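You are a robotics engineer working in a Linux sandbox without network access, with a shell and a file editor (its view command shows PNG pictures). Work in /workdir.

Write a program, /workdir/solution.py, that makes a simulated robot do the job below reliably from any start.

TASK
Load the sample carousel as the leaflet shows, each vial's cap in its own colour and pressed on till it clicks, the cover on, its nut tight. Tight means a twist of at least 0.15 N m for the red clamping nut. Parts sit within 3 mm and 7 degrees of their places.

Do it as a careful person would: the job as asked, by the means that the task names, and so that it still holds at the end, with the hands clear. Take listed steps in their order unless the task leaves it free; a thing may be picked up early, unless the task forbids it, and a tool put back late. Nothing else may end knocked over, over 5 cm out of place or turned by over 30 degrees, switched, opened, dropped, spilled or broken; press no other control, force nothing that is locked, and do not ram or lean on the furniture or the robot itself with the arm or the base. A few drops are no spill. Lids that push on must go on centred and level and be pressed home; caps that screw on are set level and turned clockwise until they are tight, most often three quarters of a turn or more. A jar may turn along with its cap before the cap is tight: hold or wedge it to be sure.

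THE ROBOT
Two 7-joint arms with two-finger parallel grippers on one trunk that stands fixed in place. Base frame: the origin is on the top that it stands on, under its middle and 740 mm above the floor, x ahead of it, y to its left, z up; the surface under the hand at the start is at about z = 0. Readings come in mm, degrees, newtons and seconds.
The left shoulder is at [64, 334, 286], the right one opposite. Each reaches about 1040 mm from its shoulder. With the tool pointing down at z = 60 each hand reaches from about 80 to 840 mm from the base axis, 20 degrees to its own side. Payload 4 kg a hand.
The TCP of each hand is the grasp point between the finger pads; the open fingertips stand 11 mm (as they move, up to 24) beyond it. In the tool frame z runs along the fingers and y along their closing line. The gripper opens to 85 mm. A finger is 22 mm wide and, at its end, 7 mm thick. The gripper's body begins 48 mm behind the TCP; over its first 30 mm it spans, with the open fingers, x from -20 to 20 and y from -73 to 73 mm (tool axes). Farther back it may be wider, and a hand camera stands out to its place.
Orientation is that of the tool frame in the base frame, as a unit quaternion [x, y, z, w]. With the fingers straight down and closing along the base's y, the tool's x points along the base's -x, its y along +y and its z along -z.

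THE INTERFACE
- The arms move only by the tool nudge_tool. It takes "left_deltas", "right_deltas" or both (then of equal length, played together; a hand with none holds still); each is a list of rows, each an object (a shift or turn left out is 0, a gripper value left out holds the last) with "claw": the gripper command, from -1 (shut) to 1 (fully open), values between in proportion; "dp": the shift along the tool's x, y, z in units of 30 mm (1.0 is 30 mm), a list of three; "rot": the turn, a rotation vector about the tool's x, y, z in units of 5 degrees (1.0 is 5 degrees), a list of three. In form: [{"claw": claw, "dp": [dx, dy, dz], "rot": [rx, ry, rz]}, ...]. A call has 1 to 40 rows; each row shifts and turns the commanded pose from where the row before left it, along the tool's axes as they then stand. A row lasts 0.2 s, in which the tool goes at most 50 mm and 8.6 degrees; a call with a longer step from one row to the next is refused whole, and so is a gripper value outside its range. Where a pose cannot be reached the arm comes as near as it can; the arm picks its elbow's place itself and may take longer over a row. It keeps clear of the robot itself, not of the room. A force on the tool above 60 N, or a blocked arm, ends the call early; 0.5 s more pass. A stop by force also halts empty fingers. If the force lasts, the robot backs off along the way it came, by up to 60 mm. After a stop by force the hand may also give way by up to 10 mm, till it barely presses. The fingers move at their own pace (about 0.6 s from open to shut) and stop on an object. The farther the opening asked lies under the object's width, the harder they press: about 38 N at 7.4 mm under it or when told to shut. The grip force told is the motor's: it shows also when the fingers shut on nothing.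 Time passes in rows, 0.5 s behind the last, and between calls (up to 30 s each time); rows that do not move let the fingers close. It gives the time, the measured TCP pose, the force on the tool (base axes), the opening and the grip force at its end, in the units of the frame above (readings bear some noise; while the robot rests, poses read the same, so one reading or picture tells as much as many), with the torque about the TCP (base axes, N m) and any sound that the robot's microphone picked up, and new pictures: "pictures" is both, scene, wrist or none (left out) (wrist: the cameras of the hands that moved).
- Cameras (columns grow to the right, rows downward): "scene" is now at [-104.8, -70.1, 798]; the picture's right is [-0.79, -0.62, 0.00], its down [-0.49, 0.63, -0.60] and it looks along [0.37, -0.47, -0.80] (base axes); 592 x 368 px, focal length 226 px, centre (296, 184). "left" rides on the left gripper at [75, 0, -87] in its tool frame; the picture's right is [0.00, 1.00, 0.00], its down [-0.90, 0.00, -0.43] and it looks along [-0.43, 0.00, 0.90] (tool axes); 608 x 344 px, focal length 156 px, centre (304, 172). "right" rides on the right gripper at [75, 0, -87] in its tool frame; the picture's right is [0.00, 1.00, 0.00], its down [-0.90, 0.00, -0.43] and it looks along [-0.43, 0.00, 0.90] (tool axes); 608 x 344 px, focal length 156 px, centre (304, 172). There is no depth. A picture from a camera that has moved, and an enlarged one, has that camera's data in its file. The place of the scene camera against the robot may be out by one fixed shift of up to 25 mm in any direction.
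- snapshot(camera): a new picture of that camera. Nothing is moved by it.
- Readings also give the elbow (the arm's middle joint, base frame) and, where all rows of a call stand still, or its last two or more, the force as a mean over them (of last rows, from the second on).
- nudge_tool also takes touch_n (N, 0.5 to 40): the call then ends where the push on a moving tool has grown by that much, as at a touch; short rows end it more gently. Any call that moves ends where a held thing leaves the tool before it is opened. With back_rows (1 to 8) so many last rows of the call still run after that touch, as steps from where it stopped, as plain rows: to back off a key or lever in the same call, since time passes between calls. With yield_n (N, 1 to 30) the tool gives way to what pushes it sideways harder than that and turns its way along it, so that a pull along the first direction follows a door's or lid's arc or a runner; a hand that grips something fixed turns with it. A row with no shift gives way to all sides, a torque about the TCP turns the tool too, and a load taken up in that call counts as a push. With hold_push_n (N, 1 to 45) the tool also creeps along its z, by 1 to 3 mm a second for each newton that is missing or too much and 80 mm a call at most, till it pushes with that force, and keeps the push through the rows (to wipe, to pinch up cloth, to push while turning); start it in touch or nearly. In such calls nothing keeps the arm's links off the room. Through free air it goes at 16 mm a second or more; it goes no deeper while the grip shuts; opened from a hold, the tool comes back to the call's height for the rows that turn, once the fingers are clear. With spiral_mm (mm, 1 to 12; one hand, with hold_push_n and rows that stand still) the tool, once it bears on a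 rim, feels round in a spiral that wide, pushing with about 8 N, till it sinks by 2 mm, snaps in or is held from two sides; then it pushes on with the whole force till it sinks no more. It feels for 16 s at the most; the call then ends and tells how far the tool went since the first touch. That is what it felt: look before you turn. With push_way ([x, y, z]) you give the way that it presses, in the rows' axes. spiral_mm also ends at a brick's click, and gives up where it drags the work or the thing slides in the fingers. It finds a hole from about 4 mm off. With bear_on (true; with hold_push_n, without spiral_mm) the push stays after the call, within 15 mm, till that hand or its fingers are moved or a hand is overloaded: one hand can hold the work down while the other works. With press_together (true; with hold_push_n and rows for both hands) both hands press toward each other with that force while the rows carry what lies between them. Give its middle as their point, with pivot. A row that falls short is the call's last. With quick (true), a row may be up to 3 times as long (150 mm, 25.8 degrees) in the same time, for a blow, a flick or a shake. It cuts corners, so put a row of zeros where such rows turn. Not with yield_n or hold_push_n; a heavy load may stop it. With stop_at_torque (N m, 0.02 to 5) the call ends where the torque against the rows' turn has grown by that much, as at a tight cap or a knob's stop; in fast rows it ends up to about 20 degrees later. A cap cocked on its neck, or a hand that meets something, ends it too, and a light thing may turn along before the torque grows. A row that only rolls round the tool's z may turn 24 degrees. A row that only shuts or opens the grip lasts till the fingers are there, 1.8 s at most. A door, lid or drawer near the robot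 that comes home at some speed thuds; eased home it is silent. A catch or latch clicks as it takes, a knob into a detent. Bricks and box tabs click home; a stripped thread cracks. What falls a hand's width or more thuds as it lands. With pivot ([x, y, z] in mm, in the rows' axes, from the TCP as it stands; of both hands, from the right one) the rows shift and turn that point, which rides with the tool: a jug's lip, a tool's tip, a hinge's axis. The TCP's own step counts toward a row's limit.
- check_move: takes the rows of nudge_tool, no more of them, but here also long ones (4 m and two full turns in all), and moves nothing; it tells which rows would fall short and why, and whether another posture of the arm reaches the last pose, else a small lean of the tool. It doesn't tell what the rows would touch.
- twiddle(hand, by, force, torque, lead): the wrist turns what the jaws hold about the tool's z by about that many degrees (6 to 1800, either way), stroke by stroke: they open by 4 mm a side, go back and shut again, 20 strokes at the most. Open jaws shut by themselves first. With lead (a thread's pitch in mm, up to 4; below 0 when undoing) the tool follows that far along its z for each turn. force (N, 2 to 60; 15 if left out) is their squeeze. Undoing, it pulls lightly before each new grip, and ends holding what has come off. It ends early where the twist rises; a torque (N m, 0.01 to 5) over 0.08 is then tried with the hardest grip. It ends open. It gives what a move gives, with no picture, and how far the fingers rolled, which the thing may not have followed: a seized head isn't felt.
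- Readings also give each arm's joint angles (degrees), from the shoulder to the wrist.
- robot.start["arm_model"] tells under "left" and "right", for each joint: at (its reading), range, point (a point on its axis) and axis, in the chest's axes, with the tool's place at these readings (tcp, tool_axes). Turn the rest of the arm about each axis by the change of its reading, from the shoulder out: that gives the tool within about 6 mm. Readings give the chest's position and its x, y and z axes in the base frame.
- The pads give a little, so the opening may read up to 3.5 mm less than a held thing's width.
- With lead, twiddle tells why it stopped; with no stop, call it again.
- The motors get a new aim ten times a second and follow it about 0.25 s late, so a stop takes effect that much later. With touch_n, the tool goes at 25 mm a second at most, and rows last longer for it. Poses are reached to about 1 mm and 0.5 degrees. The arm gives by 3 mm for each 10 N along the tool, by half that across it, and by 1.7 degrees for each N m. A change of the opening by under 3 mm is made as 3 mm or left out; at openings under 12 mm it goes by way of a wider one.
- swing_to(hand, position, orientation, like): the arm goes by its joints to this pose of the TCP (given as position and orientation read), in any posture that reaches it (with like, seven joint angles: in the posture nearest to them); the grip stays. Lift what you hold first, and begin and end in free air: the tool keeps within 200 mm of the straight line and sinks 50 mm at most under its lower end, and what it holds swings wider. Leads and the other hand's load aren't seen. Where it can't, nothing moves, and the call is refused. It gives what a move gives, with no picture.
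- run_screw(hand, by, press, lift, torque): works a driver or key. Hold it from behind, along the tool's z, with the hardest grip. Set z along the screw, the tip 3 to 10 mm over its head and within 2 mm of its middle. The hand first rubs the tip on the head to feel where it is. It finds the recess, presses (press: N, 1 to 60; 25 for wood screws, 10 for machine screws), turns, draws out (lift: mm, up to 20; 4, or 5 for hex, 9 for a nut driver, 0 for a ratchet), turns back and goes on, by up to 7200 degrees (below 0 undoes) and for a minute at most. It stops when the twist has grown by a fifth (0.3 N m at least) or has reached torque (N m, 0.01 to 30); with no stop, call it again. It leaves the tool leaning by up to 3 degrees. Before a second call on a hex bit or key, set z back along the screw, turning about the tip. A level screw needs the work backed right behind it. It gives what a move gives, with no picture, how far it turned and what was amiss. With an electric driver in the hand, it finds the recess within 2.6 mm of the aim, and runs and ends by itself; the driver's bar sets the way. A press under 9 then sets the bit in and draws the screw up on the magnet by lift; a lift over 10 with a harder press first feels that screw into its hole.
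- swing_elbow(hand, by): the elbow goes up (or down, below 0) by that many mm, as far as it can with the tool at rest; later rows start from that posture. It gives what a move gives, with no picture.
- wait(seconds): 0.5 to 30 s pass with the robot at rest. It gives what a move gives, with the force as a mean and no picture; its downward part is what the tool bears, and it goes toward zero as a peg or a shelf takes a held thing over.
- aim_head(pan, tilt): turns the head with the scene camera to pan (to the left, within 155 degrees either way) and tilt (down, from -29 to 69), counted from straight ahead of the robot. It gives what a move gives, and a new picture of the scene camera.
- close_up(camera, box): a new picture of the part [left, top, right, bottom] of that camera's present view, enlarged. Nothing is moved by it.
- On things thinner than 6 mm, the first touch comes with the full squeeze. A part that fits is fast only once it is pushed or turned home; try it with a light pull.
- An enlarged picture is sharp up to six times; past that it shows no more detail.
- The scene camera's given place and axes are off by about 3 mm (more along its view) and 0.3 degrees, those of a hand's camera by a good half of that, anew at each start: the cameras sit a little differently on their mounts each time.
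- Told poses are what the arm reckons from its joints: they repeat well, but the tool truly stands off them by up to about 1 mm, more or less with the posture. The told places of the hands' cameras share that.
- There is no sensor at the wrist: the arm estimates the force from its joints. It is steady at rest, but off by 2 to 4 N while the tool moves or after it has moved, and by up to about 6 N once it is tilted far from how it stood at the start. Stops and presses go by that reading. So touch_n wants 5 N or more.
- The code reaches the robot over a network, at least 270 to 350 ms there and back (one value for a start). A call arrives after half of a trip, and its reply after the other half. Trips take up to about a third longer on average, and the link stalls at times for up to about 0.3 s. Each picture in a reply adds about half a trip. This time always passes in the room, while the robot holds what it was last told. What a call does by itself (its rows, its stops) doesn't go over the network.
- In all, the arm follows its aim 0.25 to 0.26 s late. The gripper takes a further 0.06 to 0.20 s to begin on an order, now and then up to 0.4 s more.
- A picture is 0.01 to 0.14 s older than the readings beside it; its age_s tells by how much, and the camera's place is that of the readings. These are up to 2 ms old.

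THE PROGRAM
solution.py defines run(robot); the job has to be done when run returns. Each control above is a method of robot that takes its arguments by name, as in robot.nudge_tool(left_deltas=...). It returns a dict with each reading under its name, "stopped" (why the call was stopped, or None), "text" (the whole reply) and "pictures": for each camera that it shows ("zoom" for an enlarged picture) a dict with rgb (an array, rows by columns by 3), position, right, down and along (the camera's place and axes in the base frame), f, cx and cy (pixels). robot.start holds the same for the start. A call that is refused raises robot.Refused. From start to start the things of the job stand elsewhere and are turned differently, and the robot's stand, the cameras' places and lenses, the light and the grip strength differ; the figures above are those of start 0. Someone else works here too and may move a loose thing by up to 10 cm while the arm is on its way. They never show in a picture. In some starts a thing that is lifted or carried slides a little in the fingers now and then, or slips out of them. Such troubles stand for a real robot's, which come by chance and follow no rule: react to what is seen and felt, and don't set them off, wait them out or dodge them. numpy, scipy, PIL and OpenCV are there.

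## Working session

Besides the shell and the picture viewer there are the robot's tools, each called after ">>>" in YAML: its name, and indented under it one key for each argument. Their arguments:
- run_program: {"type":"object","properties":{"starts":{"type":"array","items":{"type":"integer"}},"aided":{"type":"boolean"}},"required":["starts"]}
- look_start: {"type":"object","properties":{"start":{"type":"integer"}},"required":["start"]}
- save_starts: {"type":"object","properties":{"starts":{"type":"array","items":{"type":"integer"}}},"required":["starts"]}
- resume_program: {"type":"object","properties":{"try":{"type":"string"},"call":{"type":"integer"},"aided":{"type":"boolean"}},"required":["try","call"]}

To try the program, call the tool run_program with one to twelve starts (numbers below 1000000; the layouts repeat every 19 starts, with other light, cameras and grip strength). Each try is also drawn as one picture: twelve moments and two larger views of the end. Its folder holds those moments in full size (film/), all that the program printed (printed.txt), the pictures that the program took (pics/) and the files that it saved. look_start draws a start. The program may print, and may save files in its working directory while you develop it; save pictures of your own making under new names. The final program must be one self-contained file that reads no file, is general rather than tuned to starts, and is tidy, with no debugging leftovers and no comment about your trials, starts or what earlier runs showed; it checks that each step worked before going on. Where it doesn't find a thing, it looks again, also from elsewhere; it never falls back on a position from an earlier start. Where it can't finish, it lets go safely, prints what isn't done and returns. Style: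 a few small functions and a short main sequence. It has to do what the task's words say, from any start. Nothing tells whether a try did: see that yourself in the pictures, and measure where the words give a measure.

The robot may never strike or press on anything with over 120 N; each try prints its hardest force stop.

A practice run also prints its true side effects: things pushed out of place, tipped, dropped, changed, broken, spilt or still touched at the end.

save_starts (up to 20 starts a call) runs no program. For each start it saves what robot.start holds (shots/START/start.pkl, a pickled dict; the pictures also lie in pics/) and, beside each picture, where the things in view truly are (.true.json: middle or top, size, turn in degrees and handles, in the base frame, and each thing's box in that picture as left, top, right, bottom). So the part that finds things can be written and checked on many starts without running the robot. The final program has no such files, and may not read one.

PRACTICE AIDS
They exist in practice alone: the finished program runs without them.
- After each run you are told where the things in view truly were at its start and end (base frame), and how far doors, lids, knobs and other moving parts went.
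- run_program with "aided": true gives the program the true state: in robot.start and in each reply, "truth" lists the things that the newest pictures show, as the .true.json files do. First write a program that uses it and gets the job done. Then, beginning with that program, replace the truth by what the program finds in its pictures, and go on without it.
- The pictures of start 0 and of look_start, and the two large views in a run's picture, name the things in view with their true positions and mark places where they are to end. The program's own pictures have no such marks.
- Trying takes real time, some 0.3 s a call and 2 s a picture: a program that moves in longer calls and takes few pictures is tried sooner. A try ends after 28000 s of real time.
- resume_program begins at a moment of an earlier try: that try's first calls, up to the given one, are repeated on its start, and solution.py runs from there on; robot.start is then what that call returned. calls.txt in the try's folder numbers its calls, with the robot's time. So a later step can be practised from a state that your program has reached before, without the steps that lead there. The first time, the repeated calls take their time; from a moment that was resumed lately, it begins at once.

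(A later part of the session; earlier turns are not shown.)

```bash
cd /workdir; cat src/a_base.py src/b_see.py
```

```text
"""Loads the sample carousel with the right arm: vials, caps, cover and nut, in the leaflet's order.

Lengths are in mm. A pose is a 4 x 4 matrix; a part's pose has its origin in the middle of the
part's underside and its z along the part's axis.
"""
from collections import Counter
from contextlib import suppress
from copy import copy
from dataclasses import dataclass, field, replace
from heapq import heapify, heappop, heappush
from itertools import combinations, product

import cv2
import numpy as np
from scipy import ndimage
from scipy.optimize import least_squares
from scipy.spatial.transform import Rotation

# The leaflet: colours of holes 1 to 7, counter-clockwise from the red pointer.
COLOURS = ["white", "blue", "blue", "orange", "green", "orange", "orange"]
# The nut counts as tight at this twist (N m) in one stroke, or at that in two running; 0.15 is asked.
TIGHT_ONCE, TIGHT_TWICE = 0.25, 0.18

SHOULDER = np.array([58.0, -335.0, 286.0])
UP = np.array([0.0, 0.0, 1.0])
DOWNWARD = np.diag([-1.0, 1.0, -1.0, 1.0])
CAMERA = np.array([[0, -0.9026, -0.4305, 75], [1, 0, 0, 0], [0, -0.4305, 0.9026, -87.4], [0, 0, 0, 1]])


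class Trouble(Exception):
    """A step that did not work."""


# ---------------------------------------------------------------- poses

def pose(shift=(0, 0, 0), turn=(0, 0, 0)):
    """The pose with this shift and this rotation vector (degrees)."""
    matrix = np.eye(4)
    matrix[:3, :3] = Rotation.from_rotvec(turn, degrees=True).as_matrix()
    matrix[:3, 3] = shift
    return matrix


def spin(angle):
    return pose(turn=(0, 0, angle))


def raised(start, height):
    return pose((0, 0, height)) @ start


def apply(matrix, points):
    return np.asarray(points) @ matrix[:3, :3].T + matrix[:3, 3]


def toward(angle):
    """Level unit vectors at these bearings (degrees)."""
    angle = np.radians(angle)
    return np.stack([np.cos(angle), np.sin(angle), 0 * angle], -1)


def ring(centre, radius, count=24):
    return np.asarray(centre) + radius * toward(np.arange(count) * 360 / count)


def bearing(vector):
    return np.degrees(np.arctan2(vector[1], vector[0]))


def tilt(axis):
    """The angle between a unit vector and straight up."""
    return np.degrees(np.arccos(np.clip(axis[2], -1, 1)))


def tipping(axis):
    """The rotation vector that tips straight up onto this axis."""
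    return toward(bearing(axis) + 90) * tilt(axis)


def distance(first, second):
    return np.linalg.norm(first[:3, 3] - second[:3, 3])


def alike(first, second, length, angle):
    """Whether two poses differ by less than this length and this angle."""
    turn = Rotation.from_matrix(first[:3, :3].T @ second[:3, :3]).magnitude()
    return distance(first, second) < length and np.degrees(turn) < angle


def upright(place, yaw):
    return pose(place) @ spin(yaw) @ DOWNWARD


def wrist(tool):
    return apply(tool, (0, 0, -310)) - SHOULDER


def split(tool):
    """A tool pose as radius and bearing from the shoulder, height, tipping, and yaw within the last joint's range."""
    out = tool[:3, 3] - SHOULDER
    lean = tipping(-tool[:3, 2])
    yaw = bearing((pose(turn=-lean) @ tool @ DOWNWARD)[:3, 0])
    outward = bearing(wrist(tool))
    return np.array([np.hypot(*out[:2]), bearing(out), out[2], *lean, outward + (yaw - outward) % 360])


def join(numbers):
    radius, angle, height, *lean, yaw = numbers
    return pose(SHOULDER + radius * toward(angle) + height * UP, lean) @ spin(yaw) @ DOWNWARD


def between(start, end, step, turn):
    """The poses after the start on the way to the end, at most a step and a turn apart."""
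    first, way = split(start), split(end) - split(start)
    length = max(distance(start, end), np.radians(abs(way[1])) * (first[0] + max(way[0], 0)))
    count = int(max(length / step, np.linalg.norm(way[3:]) / turn)) + 1
    return [join(first + way * i / count) for i in range(1, count + 1)]


def twist(tool):
    """About how far the last joint stands from its middle."""
    return abs(split(tool)[6] - bearing(wrist(tool)) - 180)


def joints(tool):
    """The bends of shoulder and elbow, the forearm's roll and the wrist's bend, with the elbow right on top."""
    out, length = wrist(tool), np.linalg.norm(wrist(tool))
    cosines = [(near ** 2 + length ** 2 - far ** 2) / (2 * near * length) for near, far in ((420, 314), (314, 420))]
    upper, lower = np.degrees(np.arccos(np.clip(cosines, -1, 1)))
    forearm = spin(bearing(out)) @ pose(turn=(0, tilt(out / length) + lower, 0))
    fingers = forearm[:3, :3].T @ tool[:3, 2]
    return np.array([tilt(out / length) - upper, upper + lower, bearing(fingers), tilt(fingers)])


def within_reach(tool):
    """Whether the arm gets there with its elbow ahead of the shoulder and no joint near its stop."""
    return 252 < np.linalg.norm(wrist(tool)) < 728 and joints(tool)[0] > 3.4 and twist(tool) < 155


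def strain(tool):
    """How awkward a pose is: little for a twisted wrist, much for a lean that takes joints out of their easy range."""
    excess = abs(np.append(joints(tool), twist(tool)) - (60, 65, 0, 62, 0)) - (50, 65, 45, 42, 125)
    return twist(tool) / 500 + tilt(-tool[:3, 2]) / 45 * excess.clip(0).sum() / 15


# ---------------------------------------------------------------- the arm

class Arm:
    """The right arm. It keeps track of the commanded pose, to which the robot adds the rows."""

    def __init__(self, robot):
        self.robot = robot
        self.reply = robot.start
        self.aim = self.pose
        self.heard = ""

    @property
    def pose(self):
        turn = Rotation.from_quat(self.reply["right_orientation"]).as_rotvec(degrees=True)
        return pose(self.reply["right_position"], turn)

    @property
    def opening(self):
        return self.reply["right_gripper_width"]

    def rows(self, goals, step, turn):
        rows, last = [], self.aim
        for goal in goals:
            for here in between(last, goal, step, turn):
                change, last = np.linalg.inv(last) @ here, here
                rotation = Rotation.from_matrix(change[:3, :3]).as_rotvec(degrees=True)
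                rows.append({"dp": (change[:3, 3] / 30).tolist(), "rot": (rotation / 5).tolist()})
        return rows

    def play(self, rows, **options):
        for i in range(0, len(rows), 40):
            self.reply = self.robot.nudge_tool(right_deltas=rows[i:i + 40], **options)
            self.heard += str(self.reply.get("heard") or "")
            if self.reply["stopped"]:
                break

    def move(self, *goals, step=35, **options):
        """Goes through these poses and tells whether it arrived."""
        self.play(self.rows(goals, step, 8), **options)
        miss = split(self.pose) - split(goals[-1])
        arrived = not self.reply["stopped"] and alike(self.pose, goals[-1], 2.2, 1.5)
        self.aim = join(split(goals[-1]) + 0.25 * miss) if arrived else self.pose
        return arrived

    def approach(self, goal, *heights):
        """Comes down over the goal by these heights, and makes up at each for what the last move missed."""
        for height in heights:
            self.aim = self.pose
            self.move(raised(goal, height), step=20)

    def rise(self, height, step=12, **options):
        """Goes straight up, or down, by this much."""
        self.move(raised(self.aim, height), step=step, **options)
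        self.aim = self.pose

    def can_reach(self, *goals):
        reply = self.robot.check_move(right_deltas=[row for row in self.rows(goals, 150, 25) if row])
        return "right hand would fall short" not in reply

    def grip(self, width):
        self.play([{"claw": float(np.clip(width / 42.5 - 1, -1, 1))}])

    def picture(self, points=None):
        """A picture of the hand camera, enlarged to just hold these points."""
        if points is None:
            return self.robot.snapshot(camera="right")["pictures"]["right"]
        seen = apply(np.linalg.inv(self.pose @ CAMERA), points)
        pixels = np.clip(155.8 * seen[:, :2] / np.maximum(seen[:, 2:], 1) + (304, 172), 0, (608, 344))
        size = np.array([608, 344]) * max(*np.ptp(pixels, axis=0) / (608, 344), 1 / 6)
        corner = np.clip((pixels.min(0) + pixels.max(0) - size) / 2, 0, (608, 344) - size)
        box = np.round([*corner, *(corner + size)]).astype(int).tolist()
        return self.robot.close_up(camera="right", box=box)["pictures"]["zoom"]


# ---------------------------------------------------------------- pictures

# Tints are (log red/green, log blue/green), counted from the bench's own tint.
TINTS = {"blue": (-0.3, 0.57), "green": (-0.48, -0.42), "orange": (0.62, -0.52), "red": (1.0, 0.05),
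                "amber": (0.27, -0.33)}


@dataclass
class Camera:
    """What is learnt about the hand camera: its offset from the told pose, and how it shows the bench."""
    offset: np.ndarray = field(default_factory=pose)
    bench: np.ndarray = field(default_factory=lambda: np.zeros(3))


class View:
    """A picture, held as tint and log brightness, with the pose it was taken from."""

    def __init__(self, picture, camera):
        self.camera, self.f = camera, picture["f"]
        self.centre = np.array([picture["cx"], picture["cy"]]) - 0.5
        self.told = np.eye(4)
        self.told[:3] = np.transpose([picture[key] for key in ("right", "down", "along", "position")])
        logs = np.log(cv2.GaussianBlur(picture["rgb"].astype(np.float32), (0, 0), 0.6) + 4)
        self.shades = logs @ np.float32([[1, 0, 1 / 3], [-1, -1, 1 / 3], [0, 1, 1 / 3]])

    @property
    def pose(self):
        return self.told @ self.camera.offset

    def pixels(self, points):
        seen = apply(np.linalg.inv(self.pose), points)
        return np.float32(self.f * seen[..., :2] / np.maximum(seen[..., 2:], 1e-3) + self.centre)

    def sample(self, points):
        """The shades seen at a two-dimensional array of points; not a number outside the picture."""
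        shades = cv2.remap(self.shades, self.pixels(points), None, cv2.INTER_LINEAR, borderValue=(np.nan,) * 3)
        return shades - np.float32(self.camera.bench)

    def shows(self, point):
        return all(0 < self.pixels(point)) and all(self.pixels(point) < self.shades.shape[1::-1])

    def without(self, *bodies):
        """The view with all blanked that these bodies, each given by points, may hide."""
        view, mask = copy(self), np.zeros(self.shades.shape[:2], np.uint8)
        for points in bodies:
            cv2.fillConvexPoly(mask, cv2.convexHull(np.int32(self.pixels(points).clip(-9999, 9999))), 1)
        view.shades = np.where(mask[..., None], np.float32(np.nan), self.shades)
        return view


def likeness(shades, colour):
    """How much each shade looks like the colour, or like the bench, from 0 to 1."""
    a, b, light = np.moveaxis(shades, -1, 0)
    if colour in TINTS:
        p, q = TINTS[colour]
        return np.clip((a * p + b * q - 1.3 * abs(a * q - b * p)) / (p * p + q * q) * 1.4, 0, 1)
    if colour == "white":
        label = np.minimum(20 * (a - b) + 1.2, 4 + 3 * light).clip(0, 0.6)
        return np.clip(np.minimum.reduce([np.maximum(label, 6 * light - 0.5), 16 * (a + b) - 0.7, 3.5 - 14 * a]), 0, 1)
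    return np.exp(-(np.hypot(a, b) / 0.065) ** 3) * np.clip(4.2 + 3 * light, 0, 1)


# ---------------------------------------------------------------- shapes

@dataclass(frozen=True)
class Kind:
    """A round part: its radius and height, the coloured band, the band that is gripped, and a spot on its top."""
    name: str
    radius: float
    height: float
    band: tuple
    grip: tuple = ()
    spot: float = 0
    solid: bool = True

    def outline(self, eye):
        """Lines that run counter-clockwise round the coloured face, as seen from the eye."""
        low, high = self.band
        half = np.degrees(np.arccos(min(1, self.radius / np.hypot(*eye[:2]))))
        left, right = bearing(eye) - half, bearing(eye) + half
        lines = [arc(self.radius, low, left, right - 360 * (self.solid and eye[2] < low)),
                 arc(self.radius, high, right, left + 360 * (self.solid and eye[2] > high))]
        steps = int((high - low) * np.hypot(*eye[:2]) / np.linalg.norm(eye) / 1.5) + 2
        lines += [np.linspace(lines[i][-1], lines[1 - i][0], steps) for i in (0, 1)]
        if self.spot and eye[2] > self.height:
            lines.append(arc(self.spot, self.height, 360, 0, 1.5))
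        return lines

    def surface(self):
        """Points all over the part."""
        side = [(self.radius, z) for z in np.linspace(0, self.height, int(self.height / 2))]
        ends = product(np.arange(1, self.radius, 2), (0, self.height))
        return np.vstack([arc(radius, z, 0, 360) for radius, z in [*side, *ends]])


def arc(radius, z, start, end, step=2.0, centre=(0, 0, 0)):
    count = int(np.radians(abs(end - start)) * radius / step) + 2
    return radius * toward(np.linspace(start, end, count)) + UP * z + centre


def rectangle(left, front, right, back, z):
    corners = [(left, front, z), (right, front, z), (right, back, z), (left, back, z)]
    return [np.linspace(corners[i - 1], corners[i], 24)[1:-1] for i in range(4)]


class Cover(Kind):
    """The hub, and the clear disc round it."""

    def outline(self, eye):
        return super().outline(eye) + [line[::3] for line in DISC.outline(eye)]

    def surface(self):
        return np.vstack([super().surface(), DISC.surface()])


class Carousel:
    """Its heights: the holes' floor, the top, the undersides of a cap, the cover and the nut, and the pin's tip."""
    name, radius = "carousel", 72
    floor, top, capped, covered, clamped, tip = 7.5, 24, 45, 52, 90.3, 99
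    holes = 52 * toward(45 * np.arange(8))

    def outline(self, eye):
        rims = [arc(11.8, self.top, 0, 360, 4, hole) for hole in self.holes]
        return rims + [arc(self.radius, self.top, 0, 360, 6), arc(12.1, 63.5, 0, 360, 3), arc(3.2, self.tip, 0, 360)]

    def surface(self):
        steps = [(self.radius, self.top), (12, 64), (4, self.tip)]
        return np.vstack([ring(UP * z, r, 240) for radius, z in steps for r in np.arange(radius, 0, -1.5)])


class Tray:
    name, floor = "tray", 6
    rack, plate = (-88, 0, 88, 88, 20), (-90, -91, 90, 90, 6)
    holes = np.array([(x, y, 0) for x in (-66.6, -22.2, 22.2, 66.6) for y in (21.8, 66.2)])

    def outline(self, eye):
        rims = [arc(12, 20, 0, 360, 6, hole) for hole in self.holes]
        return rims + rectangle(*self.rack) + rectangle(*self.plate)

    def surface(self):
        studs = [arc(radius, 10, 0, 360, 1, -hole) for hole in self.holes for radius in (2, 4, 6, 8)]
        return np.vstack(studs + [np.mgrid[left:right + 1, front:back + 1, z:z + 1].reshape(3, -1).T
                                  for left, front, right, back, z in (self.rack, self.plate)])


VIAL = Kind("vial", 11.1, 47, (5.6, 33.8), (24, 39), solid=False)
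SUNK_VIAL = replace(VIAL, band=(15.4, 33.8))
CAP = Kind("cap", 12.5, 12, (0.3, 11.3), (0, 12), 4.5)
DISC = Kind("disc", 76, 16, (0, 16))
COVER = Cover("cover", 16.6, 34, (16, 33.5), (17, 34), 4.5)
NUT = Kind("nut", 15.6, 16, (0.8, 15.3), (0, 16))
CAROUSEL, TRAY = Carousel(), Tray()


@dataclass(eq=False)
class Thing:
    kind: object
    colour: str
    pose: np.ndarray
    score: float = 0

    @property
    def name(self):
        return f"{self.colour} {self.kind.name}" if self.colour in COLOURS else self.kind.name

    @property
    def middle(self):
        return apply(self.pose, UP * self.kind.height / 2)

    @property
    def lowest(self):
        upright = self.pose[2, 2]
        return self.middle[2] - abs(upright) * self.kind.height / 2 - np.hypot(*self.pose[:2, 2]) * self.kind.radius

    @property
    def points(self):
        return apply(self.pose, self.kind.surface())

    def moved(self, matrix):
        return replace(self, pose=matrix @ self.pose)


# ---------------------------------------------------------------- fitting shapes to pictures

FREE = (30, 30, 30, 40, 40, 40)
LEVEL = (30, 30, 0.01, 0.01, 0.01, 30)
SEATED = (1, 1, 0.2, 0.5, 0.5, 1)
SHIFTED = (5, 5, 0.01, 0.01, 0.01, 0.01)
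GRIPPED = (3, 0.1, 1, 0.1, 6, 0.1)


def edges(thing, view, reach):
    """Outline points, the way across the outline at each, how far off an edge lies, its clearness and blur."""
    eye = view.pose[:3, 3]
    lines = [apply(thing.pose, line) for line in thing.kind.outline(apply(np.linalg.inv(thing.pose), eye))]
    points = np.vstack([(line[1:] + line[:-1]) / 2 for line in lines])
    across = np.cross(points - eye, np.vstack([np.diff(line, axis=0) for line in lines]))
    across /= np.linalg.norm(across, axis=1, keepdims=True) + 1e-9
    pixel = abs((thing.pose[:3, 3] - eye) @ view.pose[:3, 2]) / view.f
    step = max(reach / 14, 0.6 * pixel)
    offsets = step * np.arange(-int(reach / step) - 5, int(reach / step) + 6)
    shades = view.sample(points[:, None] + offsets[:, None] * across[:, None])
    seen = ~np.isnan(shades).any((1, 2))
    points, across, shades = points[seen], across[seen], shades[seen]
    slope = ndimage.gaussian_filter1d(shades * (1, 1, 0.3), 1.2, axis=1, order=1)
    strength = np.linalg.norm(slope, axis=2)
    fitting = np.ones_like(strength)
    if thing.colour in TINTS:
        like = ndimage.uniform_filter1d(likeness(shades, thing.colour), 3, axis=1)
        fitting = np.roll(like, 3, 1) * (1.1 - np.roll(like, -3, 1))
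    elif thing.colour == "white":
        fitting = np.roll(np.clip(1.8 - 6 * np.linalg.norm(shades[..., :2] - 0.07, axis=2), 0.1, 1), 3, 1)
    peaks = (strength >= np.roll(strength, 1, 1)) & (strength > np.roll(strength, -1, 1))
    merit = np.sqrt(strength) * fitting * peaks * np.exp(-0.7 * (offsets / reach) ** 2)
    each, best = np.arange(len(points)), merit[:, 4:-4].argmax(1) + 4
    before, at, after = (strength[each, best + i] for i in (-1, 0, 1))
    between = np.clip((after - before) / (2 * (2 * at - before - after) + 1e-9), -0.5, 0.5)
    clear = np.minimum(at / 0.012, 1) ** 2 * np.minimum(fitting[each, best] * 2.5, 1) * peaks[each, best]
    return points, across, offsets[best] + step * between, clear, np.full(len(points), 0.12 + 0.5 * pixel)


def fit(thing, views, slack=FREE, reach=6, calibrate=False):
    """The thing moved so that its outline lies on the edges in the views; its score is the share that does.

    Slack is how far it may plausibly be off, in x, y, z (mm) and about them (degrees). Each view may
    also be off by a little shift of its own. With calibrate the camera's offset is fitted too.
    """
    views = [view for view in views if view.shows(thing.pose[:3, 3])]
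    if not views:
        return replace(thing, score=0)
    drifts = np.repeat([distance(view.pose, thing.pose) / 400 for view in views], 3)
    stiffness = 1 / np.array([*slack, *((5, 5, 5, 0.2, 0.2, 0.2) if calibrate else (1e-6,) * 6), *drifts]) ** 2
    total = np.zeros(len(stiffness))
    for span in np.geomspace(reach, 1.5, 6):
        rows, found = [], []
        for i, view in enumerate(views):
            shifted = replace(thing, pose=pose(total[12 + 3 * i:][:3]) @ thing.pose)
            points, across, *rest = edges(shifted, view, span)
            own = np.radians(np.cross(points - thing.pose[:3, 3], across))
            eye = np.radians(np.cross(points - view.pose[:3, 3], across))
            rows.append(np.hstack([across, own, -across @ view.pose[:3, :3], -eye @ view.pose[:3, :3],
                                   np.kron(np.eye(len(views))[i], across)]))
            found.append(rest)
        rows, (offsets, clear, blur) = np.vstack(rows), np.hstack(found)
        change = np.zeros(len(total))
        for width in (span, span / 3, span / 6, span / 6):
            weights = clear / (1 + ((offsets - rows @ change) / (blur + width)) ** 2) ** 2 / (blur + span / 8) ** 2
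            change = np.linalg.solve(rows.T * weights @ rows + np.diag(stiffness),
                                     rows.T @ (weights * offsets) - stiffness * total)
        total += change
        origin = pose(thing.pose[:3, 3])
        thing = replace(thing, pose=origin @ pose(change[:3], change[3:6]) @ np.linalg.inv(origin) @ thing.pose)
        if calibrate:
            views[0].camera.offset = views[0].camera.offset @ pose(change[6:9], change[9:12])
    hits = clear * (abs(offsets - rows @ change) < 0.2 + 1.3 * blur)
    return replace(thing, score=hits.sum() / max(len(hits), 30))
```

```bash
cd /workdir; cat src/c_find.py src/d_room.py src/e_look.py
```

```text
# ---------------------------------------------------------------- finding things

def grid(centre, span, cell):
    x, y = np.mgrid[-span:span:cell, -span:span:cell]
    return np.stack([x + centre[0], y + centre[1], 0.0 * x], -1)


def seeds(views, colour, area, heights, size, count):
    """The places in an area where the views agree best on a patch of this colour, about so many cells wide."""
    layers = []
    for z in heights:
        votes = np.array([likeness(view.sample(area + UP * z), colour) for view in views])
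        layers.append(np.nansum(votes, 0) / np.maximum(np.isfinite(votes).sum(0), len(views) / 2))
    near, wide = (ndimage.gaussian_filter(np.array(layers), (0, s, s)) for s in (size / 4, size))
    patch = (near - wide).max(0)
    peaks = np.argwhere((patch == ndimage.maximum_filter(patch, int(size))) & (patch > 0.1))
    peaks = sorted(peaks, key=lambda at: -patch[tuple(at)])[:count]
    return [area[i, j] + UP * heights[(near - wide)[:, i, j].argmax()] for i, j in peaks]


def placed(kind, colour, middle, axis):
    """The thing with the middle of its coloured band at this place."""
    return Thing(kind, colour, pose(middle, tipping(axis)) @ pose(-UP * np.mean(kind.band)))


def printed_end(vial, views):
    """Above zero if the label has its print toward the vial's mouth, as it should."""
    def unevenness(view, heights):
        side = bearing(apply(np.linalg.inv(vial.pose), view.pose[:3, 3]))
        patch = np.array([arc(VIAL.radius, z, side - 60, side + 60, 0.5) for z in heights])
        return abs(np.diff(view.sample(apply(vial.pose, patch))[..., 2], axis=0)).mean()

    heights = np.arange(22, 33, 0.7)
    return np.nansum([unevenness(view, heights) - unevenness(view, sum(VIAL.band) - heights) for view in views])


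def closed_end(lid, views):
    """Above zero if a cap or the nut has its red middle at the top, as it should."""
    votes = []
    for view, (sign, z) in product(views, ((1, lid.kind.height), (-1, 0))):
        sight = apply(np.linalg.inv(lid.pose), view.pose[:3, 3])
        if sign * sight[2] > 0.3 * np.linalg.norm(sight):
            shades = view.sample(apply(lid.pose, ring(UP * z, 2.5))[None])
            votes.append(sign * (np.mean(likeness(shades, "red") * (shades[..., 2] > -1.1)) - 0.4))
    return np.nansum(votes)


def right_way_round(thing, views):
    plain = thing.kind is COVER or thing.kind is VIAL and thing.pose[2, 2] > 0.98
    if plain or (closed_end if thing.kind.solid else printed_end)(thing, views) >= 0:
        return thing
    return fit(replace(thing, pose=thing.pose @ pose(UP * sum(thing.kind.band), (180, 0, 0))), views, FREE, 3)


def plausibility(thing):
    """The score, less something for a thing that would float or sink, and for white, which any edge may pass for."""
    amiss = 0.05 * max(0, -3 - thing.lowest) + 0.03 * max(0, thing.lowest - 26)
    return thing.score - amiss - 0.2 * (thing.colour == "white")


def settled(thing):
    """The thing put flat on the bench, the tray or the rack, if that is how it nearly lies."""
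    axis = thing.pose[:3, 2]
    slant = 90 * round(tilt(axis) / 90)
    flat = replace(thing, pose=pose(thing.middle, toward(bearing(axis) + 90) * slant) @ pose(-UP * thing.kind.height / 2))
    gap = min((top - flat.lowest for top in (0, TRAY.floor, TRAY.rack[-1])), key=abs)
    return replace(flat, pose=raised(flat.pose, gap)) if abs(tilt(axis) - slant) < 4.5 and abs(gap) < 3 else thing


def identify(views, kinds, colour, seed):
    """The kind and pose that explain the colour at the seed best: standing if that fits, else any way up."""
    found = [fit(Thing(kind, colour, pose([*seed[:2], 3])), views, FREE, 7) for kind in kinds]
    if max(map(plausibility, found)) < 0.72:
        middle = np.array([*seed[:2], max(seed[2], 12)])
        found += [fit(placed(kind, colour, middle, axis), views, FREE, 7) for kind in kinds
                  for axis in (UP, *toward(np.arange(0, 180, 30)))]
    found = [fit(thing, views, FREE, 5) for thing in sorted(found, key=plausibility)[-2:]]
    thing = right_way_round(max(found, key=plausibility), views)
    return settled(replace(thing, score=plausibility(thing)))


def part_in(socket, views):
    """The vial that stands in a hole or the cap that lies on a vial, if any."""
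    if socket[2, 3] > VIAL.height / 2:
        cap = best_of([Thing(CAP, colour, socket) for colour in set(COLOURS)], views, (3, 3, 3, 12, 12, 12), 4, 0.6)
        return cap if cap and closed_end(cap, views) > 0 else None
    mouth = apply(socket, [ring(14 * UP, radius) for radius in (2, 5, 8)])
    dark = np.nanmean([view.sample(mouth)[..., 2] for view in views]) < -0.55
    colours = set(COLOURS) - {"white"} if dark else set(COLOURS)
    return best_of([Thing(SUNK_VIAL, colour, socket) for colour in colours], views, SEATED, 3, 0.5)


def find_parts(views, centre, sockets, possible):
    """The vials and caps round the centre, in sockets or at places that are possible, which all the views show."""
    def in_sight(point):
        return np.linalg.norm((point - centre)[:2]) < 100 and all(view.shows(point) for view in views)

    found = [part for socket in sockets if in_sight(socket[:3, 3]) and (part := part_in(socket, views))]
    for colour in dict.fromkeys(COLOURS):
        for seed in seeds(views, colour, grid(centre, 100, 2), range(3, 40, 4), 10, 8):
            new = all(part.score < 0.6 or np.linalg.norm((part.middle - seed)[:2]) > 18 for part in found)
            if new and in_sight(seed) and possible(seed):
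                found.append(identify(views, (CAP, VIAL), colour, seed))
    return distinct(part for part in found if part.score > 0.5 and in_sight(part.middle) and possible(part.middle))


def distinct(parts):
    """The parts, the surest first, without those that would fill the place of a surer one."""
    kept = []
    for part in sorted(parts, key=lambda part: -part.score):
        if all(np.linalg.norm(part.middle - other.middle) > 17 for other in kept):
            kept.append(part)
    return kept


def best_of(guesses, views, slack, reach, least):
    """The guess that fits the views best, if it scores at least so much."""
    things = [fit(guess, views, slack, reach) for guess in guesses]
    return max((thing for thing in things if thing.score >= least), key=lambda thing: thing.score, default=None)


def pointer_bearing(views, middle):
    rims = np.array([ring(middle + UP * z, radius, 180) for radius in (75, 78, 81) for z in (3, 9)])
    red = np.nansum([likeness(view.sample(rims), "red") for view in views], (0, 1))
    return 2.0 * ndimage.gaussian_filter1d(red, 2, mode="wrap").argmax()


def find_carousel(views, prints):
    middles = [middle for middle, size, _ in prints if abs(size - 138).max() < 16]
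    guesses = [Thing(CAROUSEL, None, pose(middle, (0, 0, pointer_bearing(views, middle)))) for middle in middles]
    return best_of(guesses, views, LEVEL, 7, 0.3)


def find_tray(views, prints):
    guesses = [Thing(TRAY, None, pose(middle, (0, 0, turn + quarter))) for middle, size, turn in prints
               if abs(size - 186).max() < 20 for quarter in (0, 90, 180, 270)]
    return best_of(guesses, views, LEVEL, 9, 0.3)


def find_cover(views):
    discs = [Thing(DISC, "amber", pose([*seed[:2], 6])) for seed in seeds(views, "amber", AREA, [22], 34, 3)]
    guesses = [Thing(COVER, None, fit(disc, views, LEVEL, 20).pose) for disc in discs]
    return best_of(guesses, views, (30, 30, 2, 2, 2, 1), 4, 0.3)


def find_nut(views, possible):
    on_cover = CAROUSEL.covered + DISC.height
    guesses = [Thing(NUT, "red", pose([*place[:2], floor])) for floor in (5, on_cover)
               for place in seeds(views, "red", AREA, floor + np.arange(3, 25, 4), 7, 12) if possible(place)]
    return best_of(guesses, views, (30, 30, 6, 15, 15, 15), 7, 0.3)


# ---------------------------------------------------------------- free room

AREA = grid((480, -520), 520, 4)


def disc(radius):
    return cv2.getStructuringElement(cv2.MORPH_ELLIPSE, (2 * radius + 1,) * 2)


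def bench_shade(views):
    """The most common pale green of the views."""
    shades = np.vstack([view.sample(AREA).reshape(-1, 3) for view in views]) + views[0].camera.bench
    shade = np.array([-0.08, -0.08, 5.0])
    for spread in (0.12, 0.08, 0.05):
        shade = np.median(shades[np.linalg.norm((shades - shade) * (1, 1, 0.08), axis=1) < spread], 0)
    return shade


def footprints(views):
    """Masks of the area: where large things hide the bench, and where small ones do."""
    bare = np.nansum([likeness(view.sample(AREA + 5 * UP), "bench") for view in views], 0)
    taken = cv2.medianBlur(np.uint8(bare < 1.3), 3)
    large = cv2.morphologyEx(taken, cv2.MORPH_OPEN, disc(8))
    return large, cv2.morphologyEx(taken & (1 - cv2.dilate(large, disc(2))), cv2.MORPH_OPEN, disc(1))


def boxes(mask):
    """The middle, size and turn of each patch in a mask."""
    contours = cv2.findContours(mask, cv2.RETR_LIST, cv2.CHAIN_APPROX_NONE)[0]
    found = [cv2.minAreaRect(np.float32(AREA[line[:, 0, 1], line[:, 0, 0], :2])) for line in contours]
    return [(np.array([*middle, 0]), np.add(size, 4), turn) for middle, size, turn in found]


def surroundings(large, known, back):
    """The heights of all else, taken to rise toward the back as steeply as a leaflet stand."""
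    patches, foreign = ndimage.label(large)[0], large > 0
    for thing, reach in known:
        off = np.linalg.norm(AREA - thing.pose[:3, 3], axis=2)
        foreign &= (patches != patches.flat[off.argmin()]) | (off > reach)
    gaps = ndimage.label(~foreign)[0]
    bench = gaps == np.bincount(gaps[~foreign]).argmax()
    heights = np.float32(np.where(bench, 6 * large, 12))
    for step in range(100, 0, -1):
        heights[~bench & ndimage.shift(bench, step * back[:2], order=0)] = min(20 + 7 * step, 280)
    heights[np.linalg.norm(AREA - SHOULDER * (1, 1, 0), axis=2) < 60] = 280
    return heights.repeat(4, 0).repeat(4, 1)


class Room:
    """A height map in millimetre cells, grown sideways by several margins."""

    def __init__(self, ground, things):
        heights = ground.copy()
        for thing in things:
            points = thing.points
            np.maximum.at(heights, self.cells(points), points[:, 2])
        self.maps = np.stack([cv2.dilate(heights, disc(margin)) for margin in (1, 2, 3, 5, 8)], -1)

    @staticmethod
    def cells(points):
        return tuple(np.clip(points[:, :2] - AREA[0, 0, :2] + 2, 0, 4 * len(AREA) - 1).astype(int).T)

    def depth(self, points):
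        """For each margin, how far the points would have to rise to be clear."""
        return (self.maps[self.cells(points)] - points[:, 2:]).max(0)

    def margin(self, points):
        """How many of the margins the points keep."""
        return int((self.depth(points) < -1.5).sum())


def fingertip(opening):
    return np.interp(opening, (25, 50, 85), (24.5, 21.3, 11))


def hand(opening, gripped=85):
    """Points all over the hand, in the tool frame, with the fingertips as far out as they come on closing."""
    tip, gap = fingertip(min(opening, gripped)), opening / 2
    finger = [(-11, 11, gap, gap + 7, tip - 8, tip, 2), (-11, 11, gap, gap + 13, tip - 20, tip - 9, 3),
              (-13, 13, gap, gap + 22, -18, tip - 24, 4), (-16, 16, gap, gap + 33, -45, -18, 5)]
    body = [(-24, 24, 0, 76, -80, -43, 8), (55, 107, 0, 50, -123, -78, 12), (-60, 60, 0, 50, -150, -66, 14),
            (-55, 95, 0, 55, -330, -145, 25)]
    points = np.vstack([list(product(*(np.linspace(box[i], box[i + 1], int((box[i + 1] - box[i]) / box[6]) + 2)
                                       for i in (0, 2, 4)))) for box in finger + body])
    return np.vstack([points, points * (1, -1, 1)])


# ---------------------------------------------------------------- looking and travelling

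# Where the whole bench is looked at from: radius and bearing from the shoulder, and the hand's turn.
ROUND = [(500, -65, 100), (350, -70, 130), (350, -35, 180), (350, 5, 200), (550, 3, 255), (630, -12, 270),
         (630, -32, 270), (630, -32, 90), (630, -52, 90)]


class Workplace:
    """The arm, and what is known of the things on the bench."""

    def __init__(self, robot):
        self.arm, self.camera = Arm(robot), Camera()
        self.ground = np.zeros((4 * len(AREA),) * 2, np.float32)
        self.carousel = self.tray = self.held = self.doubt = None
        self.loose, self.loaded = [], []

    def load(self):
        """What is in the carousel so far."""
        return [thing.moved(self.carousel.pose) for thing in self.loaded]

    def room(self, without=None):
        things = [self.carousel, self.tray, *self.loose, *self.load()]
        return Room(self.ground, [thing for thing in things if thing and thing is not without])

    def lost_hold(self):
        return self.arm.opening < 2 * self.held.kind.radius - 4

    def possible(self, point):
        """Whether a loose part may lie at this point."""
        near = min(np.linalg.norm(point - thing.pose[:3, 3]) for thing in (self.tray, self.carousel)) < 430
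        taken = any(np.linalg.norm((thing.middle - point)[:2]) < 14 and point[2] < thing.middle[2] + 15
                    for thing in self.load())
        return near and not taken and self.ground[Room.cells(point[None])][0] < 10

    def sockets(self):
        """The poses of vials in the holes of the rack and in the carousel's free ones, and of caps on bare vials."""
        places = list(apply(self.tray.pose, TRAY.holes + TRAY.floor * UP))
        for hole in apply(self.carousel.pose, CAROUSEL.holes):
            count = sum(np.linalg.norm((thing.middle - hole)[:2]) < 5 for thing in self.load())
            places += [hole + z * UP for z in (CAROUSEL.floor, CAROUSEL.capped + 3)[count:count + 1]]
        return [pose(place) for place in places]

    def view(self, points=None):
        view = View(self.arm.picture(points), self.camera)
        KEEP(self, view)  #dev
        return view

    def clear_view(self, points, *hiding):
        """A view of the points with the fingers, what they hold and these things blanked."""
        fingers = np.array([point for point in hand(self.arm.opening) if point[2] > -46])
        bodies = [apply(self.arm.pose, fingers[side * fingers[:, 1] > 0]) for side in (1, -1)]
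        if self.held:
            bodies.append(apply(self.arm.pose @ self.held.pose, Kind.surface(self.held.kind)))
        return self.view(points).without(*bodies, *(apply(thing.pose, Kind.surface(thing.kind)) for thing in hiding))

    def travel(self, goal):
        """Takes the hand as low over the goal as is safe even if things have been moved; tells if it got there."""
        def safe_height(tool):
            points = apply(tool, cloud)
            near = self.carousel and np.linalg.norm(points[:, :2] - self.carousel.pose[:2, 3], axis=1) < 110
            below = (np.where(near, CAROUSEL.tip + 8, 62) - points[:, 2]).max()
            return tool[2, 3] + max(0, below, room.depth(points)[-1] + 10)

        cloud, room = hand(self.arm.opening), self.room()
        if self.held:
            cloud = np.vstack([cloud, self.held.points[::5]])
        path = [self.arm.aim, *between(self.arm.aim, goal, 25, 8)]
        heights = [safe_height(tool) for tool in path]
        path = [raised(tool, z - tool[2, 3]) for tool, z in zip(path, ndimage.maximum_filter1d(heights, 5))]
        lift = [path[:1]] if distance(path[0], self.arm.aim) > 8 else []
        end = raised(goal, heights[-1] - goal[2, 3])
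        for leg in *lift, [*path[1:], end]:
            self.arm.move(*leg)
            if self.arm.reply["stopped"]:
                raise Trouble(f"the arm was stopped on its way: {self.arm.reply['stopped']}")
        return alike(self.arm.pose, end, 6, 3)

    def lookouts(self, point):
        """Three poses from which the camera sees the point from different sides, clear of the fingers."""
        room, cloud, options = self.room(), hand(85), []
        for side in range(0, 360, 20):
            for away in (140, 190, 240, 300):
                eye = np.array([*point[:2], 255]) + away * toward(side)
                tools = [upright(eye, side + turn) @ pose(-CAMERA[:3, 3]) for turn in (100, -100)]
                tools = [tool for tool in tools if within_reach(tool) and room.depth(apply(tool, cloud))[-1] < -15]
                if tools:
                    options.append((toward(side), away, min(tools, key=twist)))
                    break

        def merit(trio):
            spread = min(np.linalg.norm(first[0] - second[0]) for first, second in combinations(trio, 2))
            return spread - sum(away / 600 + twist(tool) / 2000 for _, away, tool in trio)

        tools = sorted((tool for *_, tool in max(combinations(options, 3), key=merit, default=())),
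                       key=lambda tool: split(tool)[6])
        return tools[::-1] if tools and split(self.arm.aim)[6] > split(tools[1])[6] else tools

    def look_at(self, point, span):
        """Views of what is round the point, from three sides."""
        views = []
        for tool in self.lookouts(point):
            self.travel(tool)
            views.append(self.view(np.vstack([ring([*point[:2], z], span) for z in (0, 45)])))
        if not views:
            raise Trouble("a thing lies out of sight")
        return views

    def look_round(self):
        """Views of the whole bench from high up."""
        views = []
        self.travel(raised(self.arm.aim, min(330 - self.arm.aim[2, 3], 80)))
        for radius, angle, turn in ROUND:
            self.travel(upright(SHOULDER + radius * toward(angle) + 44 * UP, angle + turn))
            views.append(self.view())
        return views

    def calibrate(self):
        """Looks at the carousel with the hand turned four ways, which tells how the camera sits."""
        middle, views = self.carousel.pose[:3, 3], []
        for turn in (45, 135, 225, 315):
            self.travel(upright(middle + 170 * UP, bearing(middle - SHOULDER) + turn) @ pose((-40, 0, 0)))
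            views.append(self.view(np.vstack([ring(middle + 24 * UP, 92), middle + 104 * UP])))
        for reach in (6, 2):
            self.carousel = fit(self.carousel, views, LEVEL, reach, calibrate=True)
        return self.carousel.score > 0.7

    def explore(self):
        """Finds the carousel, the tray and the cover, and maps what else is on the bench."""
        self.carousel, self.camera.offset = None, pose()
        views = self.look_round()
        self.camera.bench = bench_shade(views)
        large, small = footprints(views)
        self.carousel, self.tray = find_carousel(views, boxes(large)), find_tray(views, boxes(large))
        first = self.carousel
        if not (self.carousel and self.tray and self.calibrate()):
            raise Trouble("the carousel and the tray were not both found")
        self.tray, cover = fit(self.tray, views, LEVEL, 4), find_cover(views)
        if not cover:
            raise Trouble("the cover was not found")
        self.ground = surroundings(large, [(first, 85), (self.tray, 135), (cover, 175)], self.tray.pose[:3, 1])
        self.loose = [cover]
        self.survey(small)

    def missing(self):
        """The names of the vials and caps that are neither loaded nor found."""
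        names = Counter(f"{colour} {kind.name}" for colour in COLOURS for kind in (VIAL, CAP))
        return names - Counter(thing.name for thing in (*self.loaded, *self.loose))

    def examine(self, spot):
        """Looks round a spot for vials and caps, and keeps the surest of each name that are still needed."""
        found = find_parts(self.look_at(spot, 85), spot, self.sockets(), self.possible)
        parts = distinct([*found, *(thing for thing in self.loose if thing.colour in COLOURS)])
        self.loose = [thing for thing in self.loose if thing.colour not in COLOURS]
        for part in parts:
            if part.name in self.missing():
                self.loose.append(part)
        NOTE("examine", spot, [(part.name, part.middle, tilt(part.pose[:3, 2]), part.score) for part in found])  #dev

    def survey(self, small):
        """Looks over the tray, at the small footprints and round the tray, till no vial or cap is missing."""
        middle = self.tray.pose[:3, 3]
        specks = sorted((place for place, size, _ in boxes(small) if size.max() < 90 and self.possible(place)),
                        key=lambda place: np.linalg.norm(place - middle))
        near = [place for place in specks if np.linalg.norm(place - middle) < 240]
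        spots = [self.doubt.middle * (1, 1, 0)] if self.doubt else []
        spots += [*apply(self.tray.pose, [(-48, 48, 0), (48, 48, 0), (48, -48, 0), (-48, -48, 0)]), *near,
                 *ring(middle, 170, 8), *specks[len(near):][:8], self.carousel.pose[:3, 3]]
        done = []
        for spot in spots:
            if self.missing() and all(np.linalg.norm(spot - other) > 62 for other in done):
                done.append(spot)
                if self.lookouts(spot):
                    self.examine(spot)

    def search(self, kind):
        """Looks over the whole bench again for the carousel, and for things of this kind."""
        views = self.look_round()
        large, small = footprints(views)
        self.carousel = find_carousel(views, boxes(large)) or self.carousel
        self.tray = find_tray(views, boxes(large)) or self.tray
        NOTE("search", kind.name, self.carousel.pose[:2, 3], self.carousel.score, self.tray.pose[:2, 3], self.tray.score)  #dev
        if kind.name in ("vial", "cap"):
            self.loose = [thing for thing in self.loose if thing.colour not in COLOURS]
            self.survey(small)
        elif kind in (COVER, NUT):
            self.inspect(find_cover(views) if kind is COVER else find_nut(views, self.possible))
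        self.doubt = None

    def inspect(self, rough):
        """Measures the cover or the nut from near by."""
        if rough:
            self.loose = [thing for thing in self.loose if thing.kind is not rough.kind]
            views = self.look_at(rough.middle, 90 if rough.kind is COVER else 50)
            thing = settled(right_way_round(fit(fit(rough, views, FREE, 9), views, FREE, 4), views))
            if thing.kind is NUT and thing.score < 0.8:
                thing = identify(views, [NUT], "red", rough.middle)
            NOTE("inspect", thing.name, thing.pose[:3, 3], tilt(thing.pose[:3, 2]), thing.score)  #dev
            if thing.score > 0.5:
                self.loose.append(thing)

    def track_carousel(self):
        """Measures the carousel from where the hand is, and tells whether it is still about where it was."""
        middle = self.carousel.pose[:3, 3]
        view = self.clear_view(np.vstack([ring(middle + 24 * UP, 80), middle + 104 * UP]), *self.load())
        fits = [fit(self.carousel, [view], (30, 30, 0.01, 0.01, 0.01, 5), reach) for reach in (5, 2)]
        seen = max(fits, key=lambda thing: thing.score)
        NOTE("track", seen.score, seen.pose[:2, 3] - middle[:2], bearing(seen.pose[:, 0]) - bearing(self.carousel.pose[:, 0]))  #dev
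        SHOW(view, seen, self.carousel, "track")  #dev
        if seen.score > 0.55:
            self.carousel = seen
        return seen.score > 0.55
```

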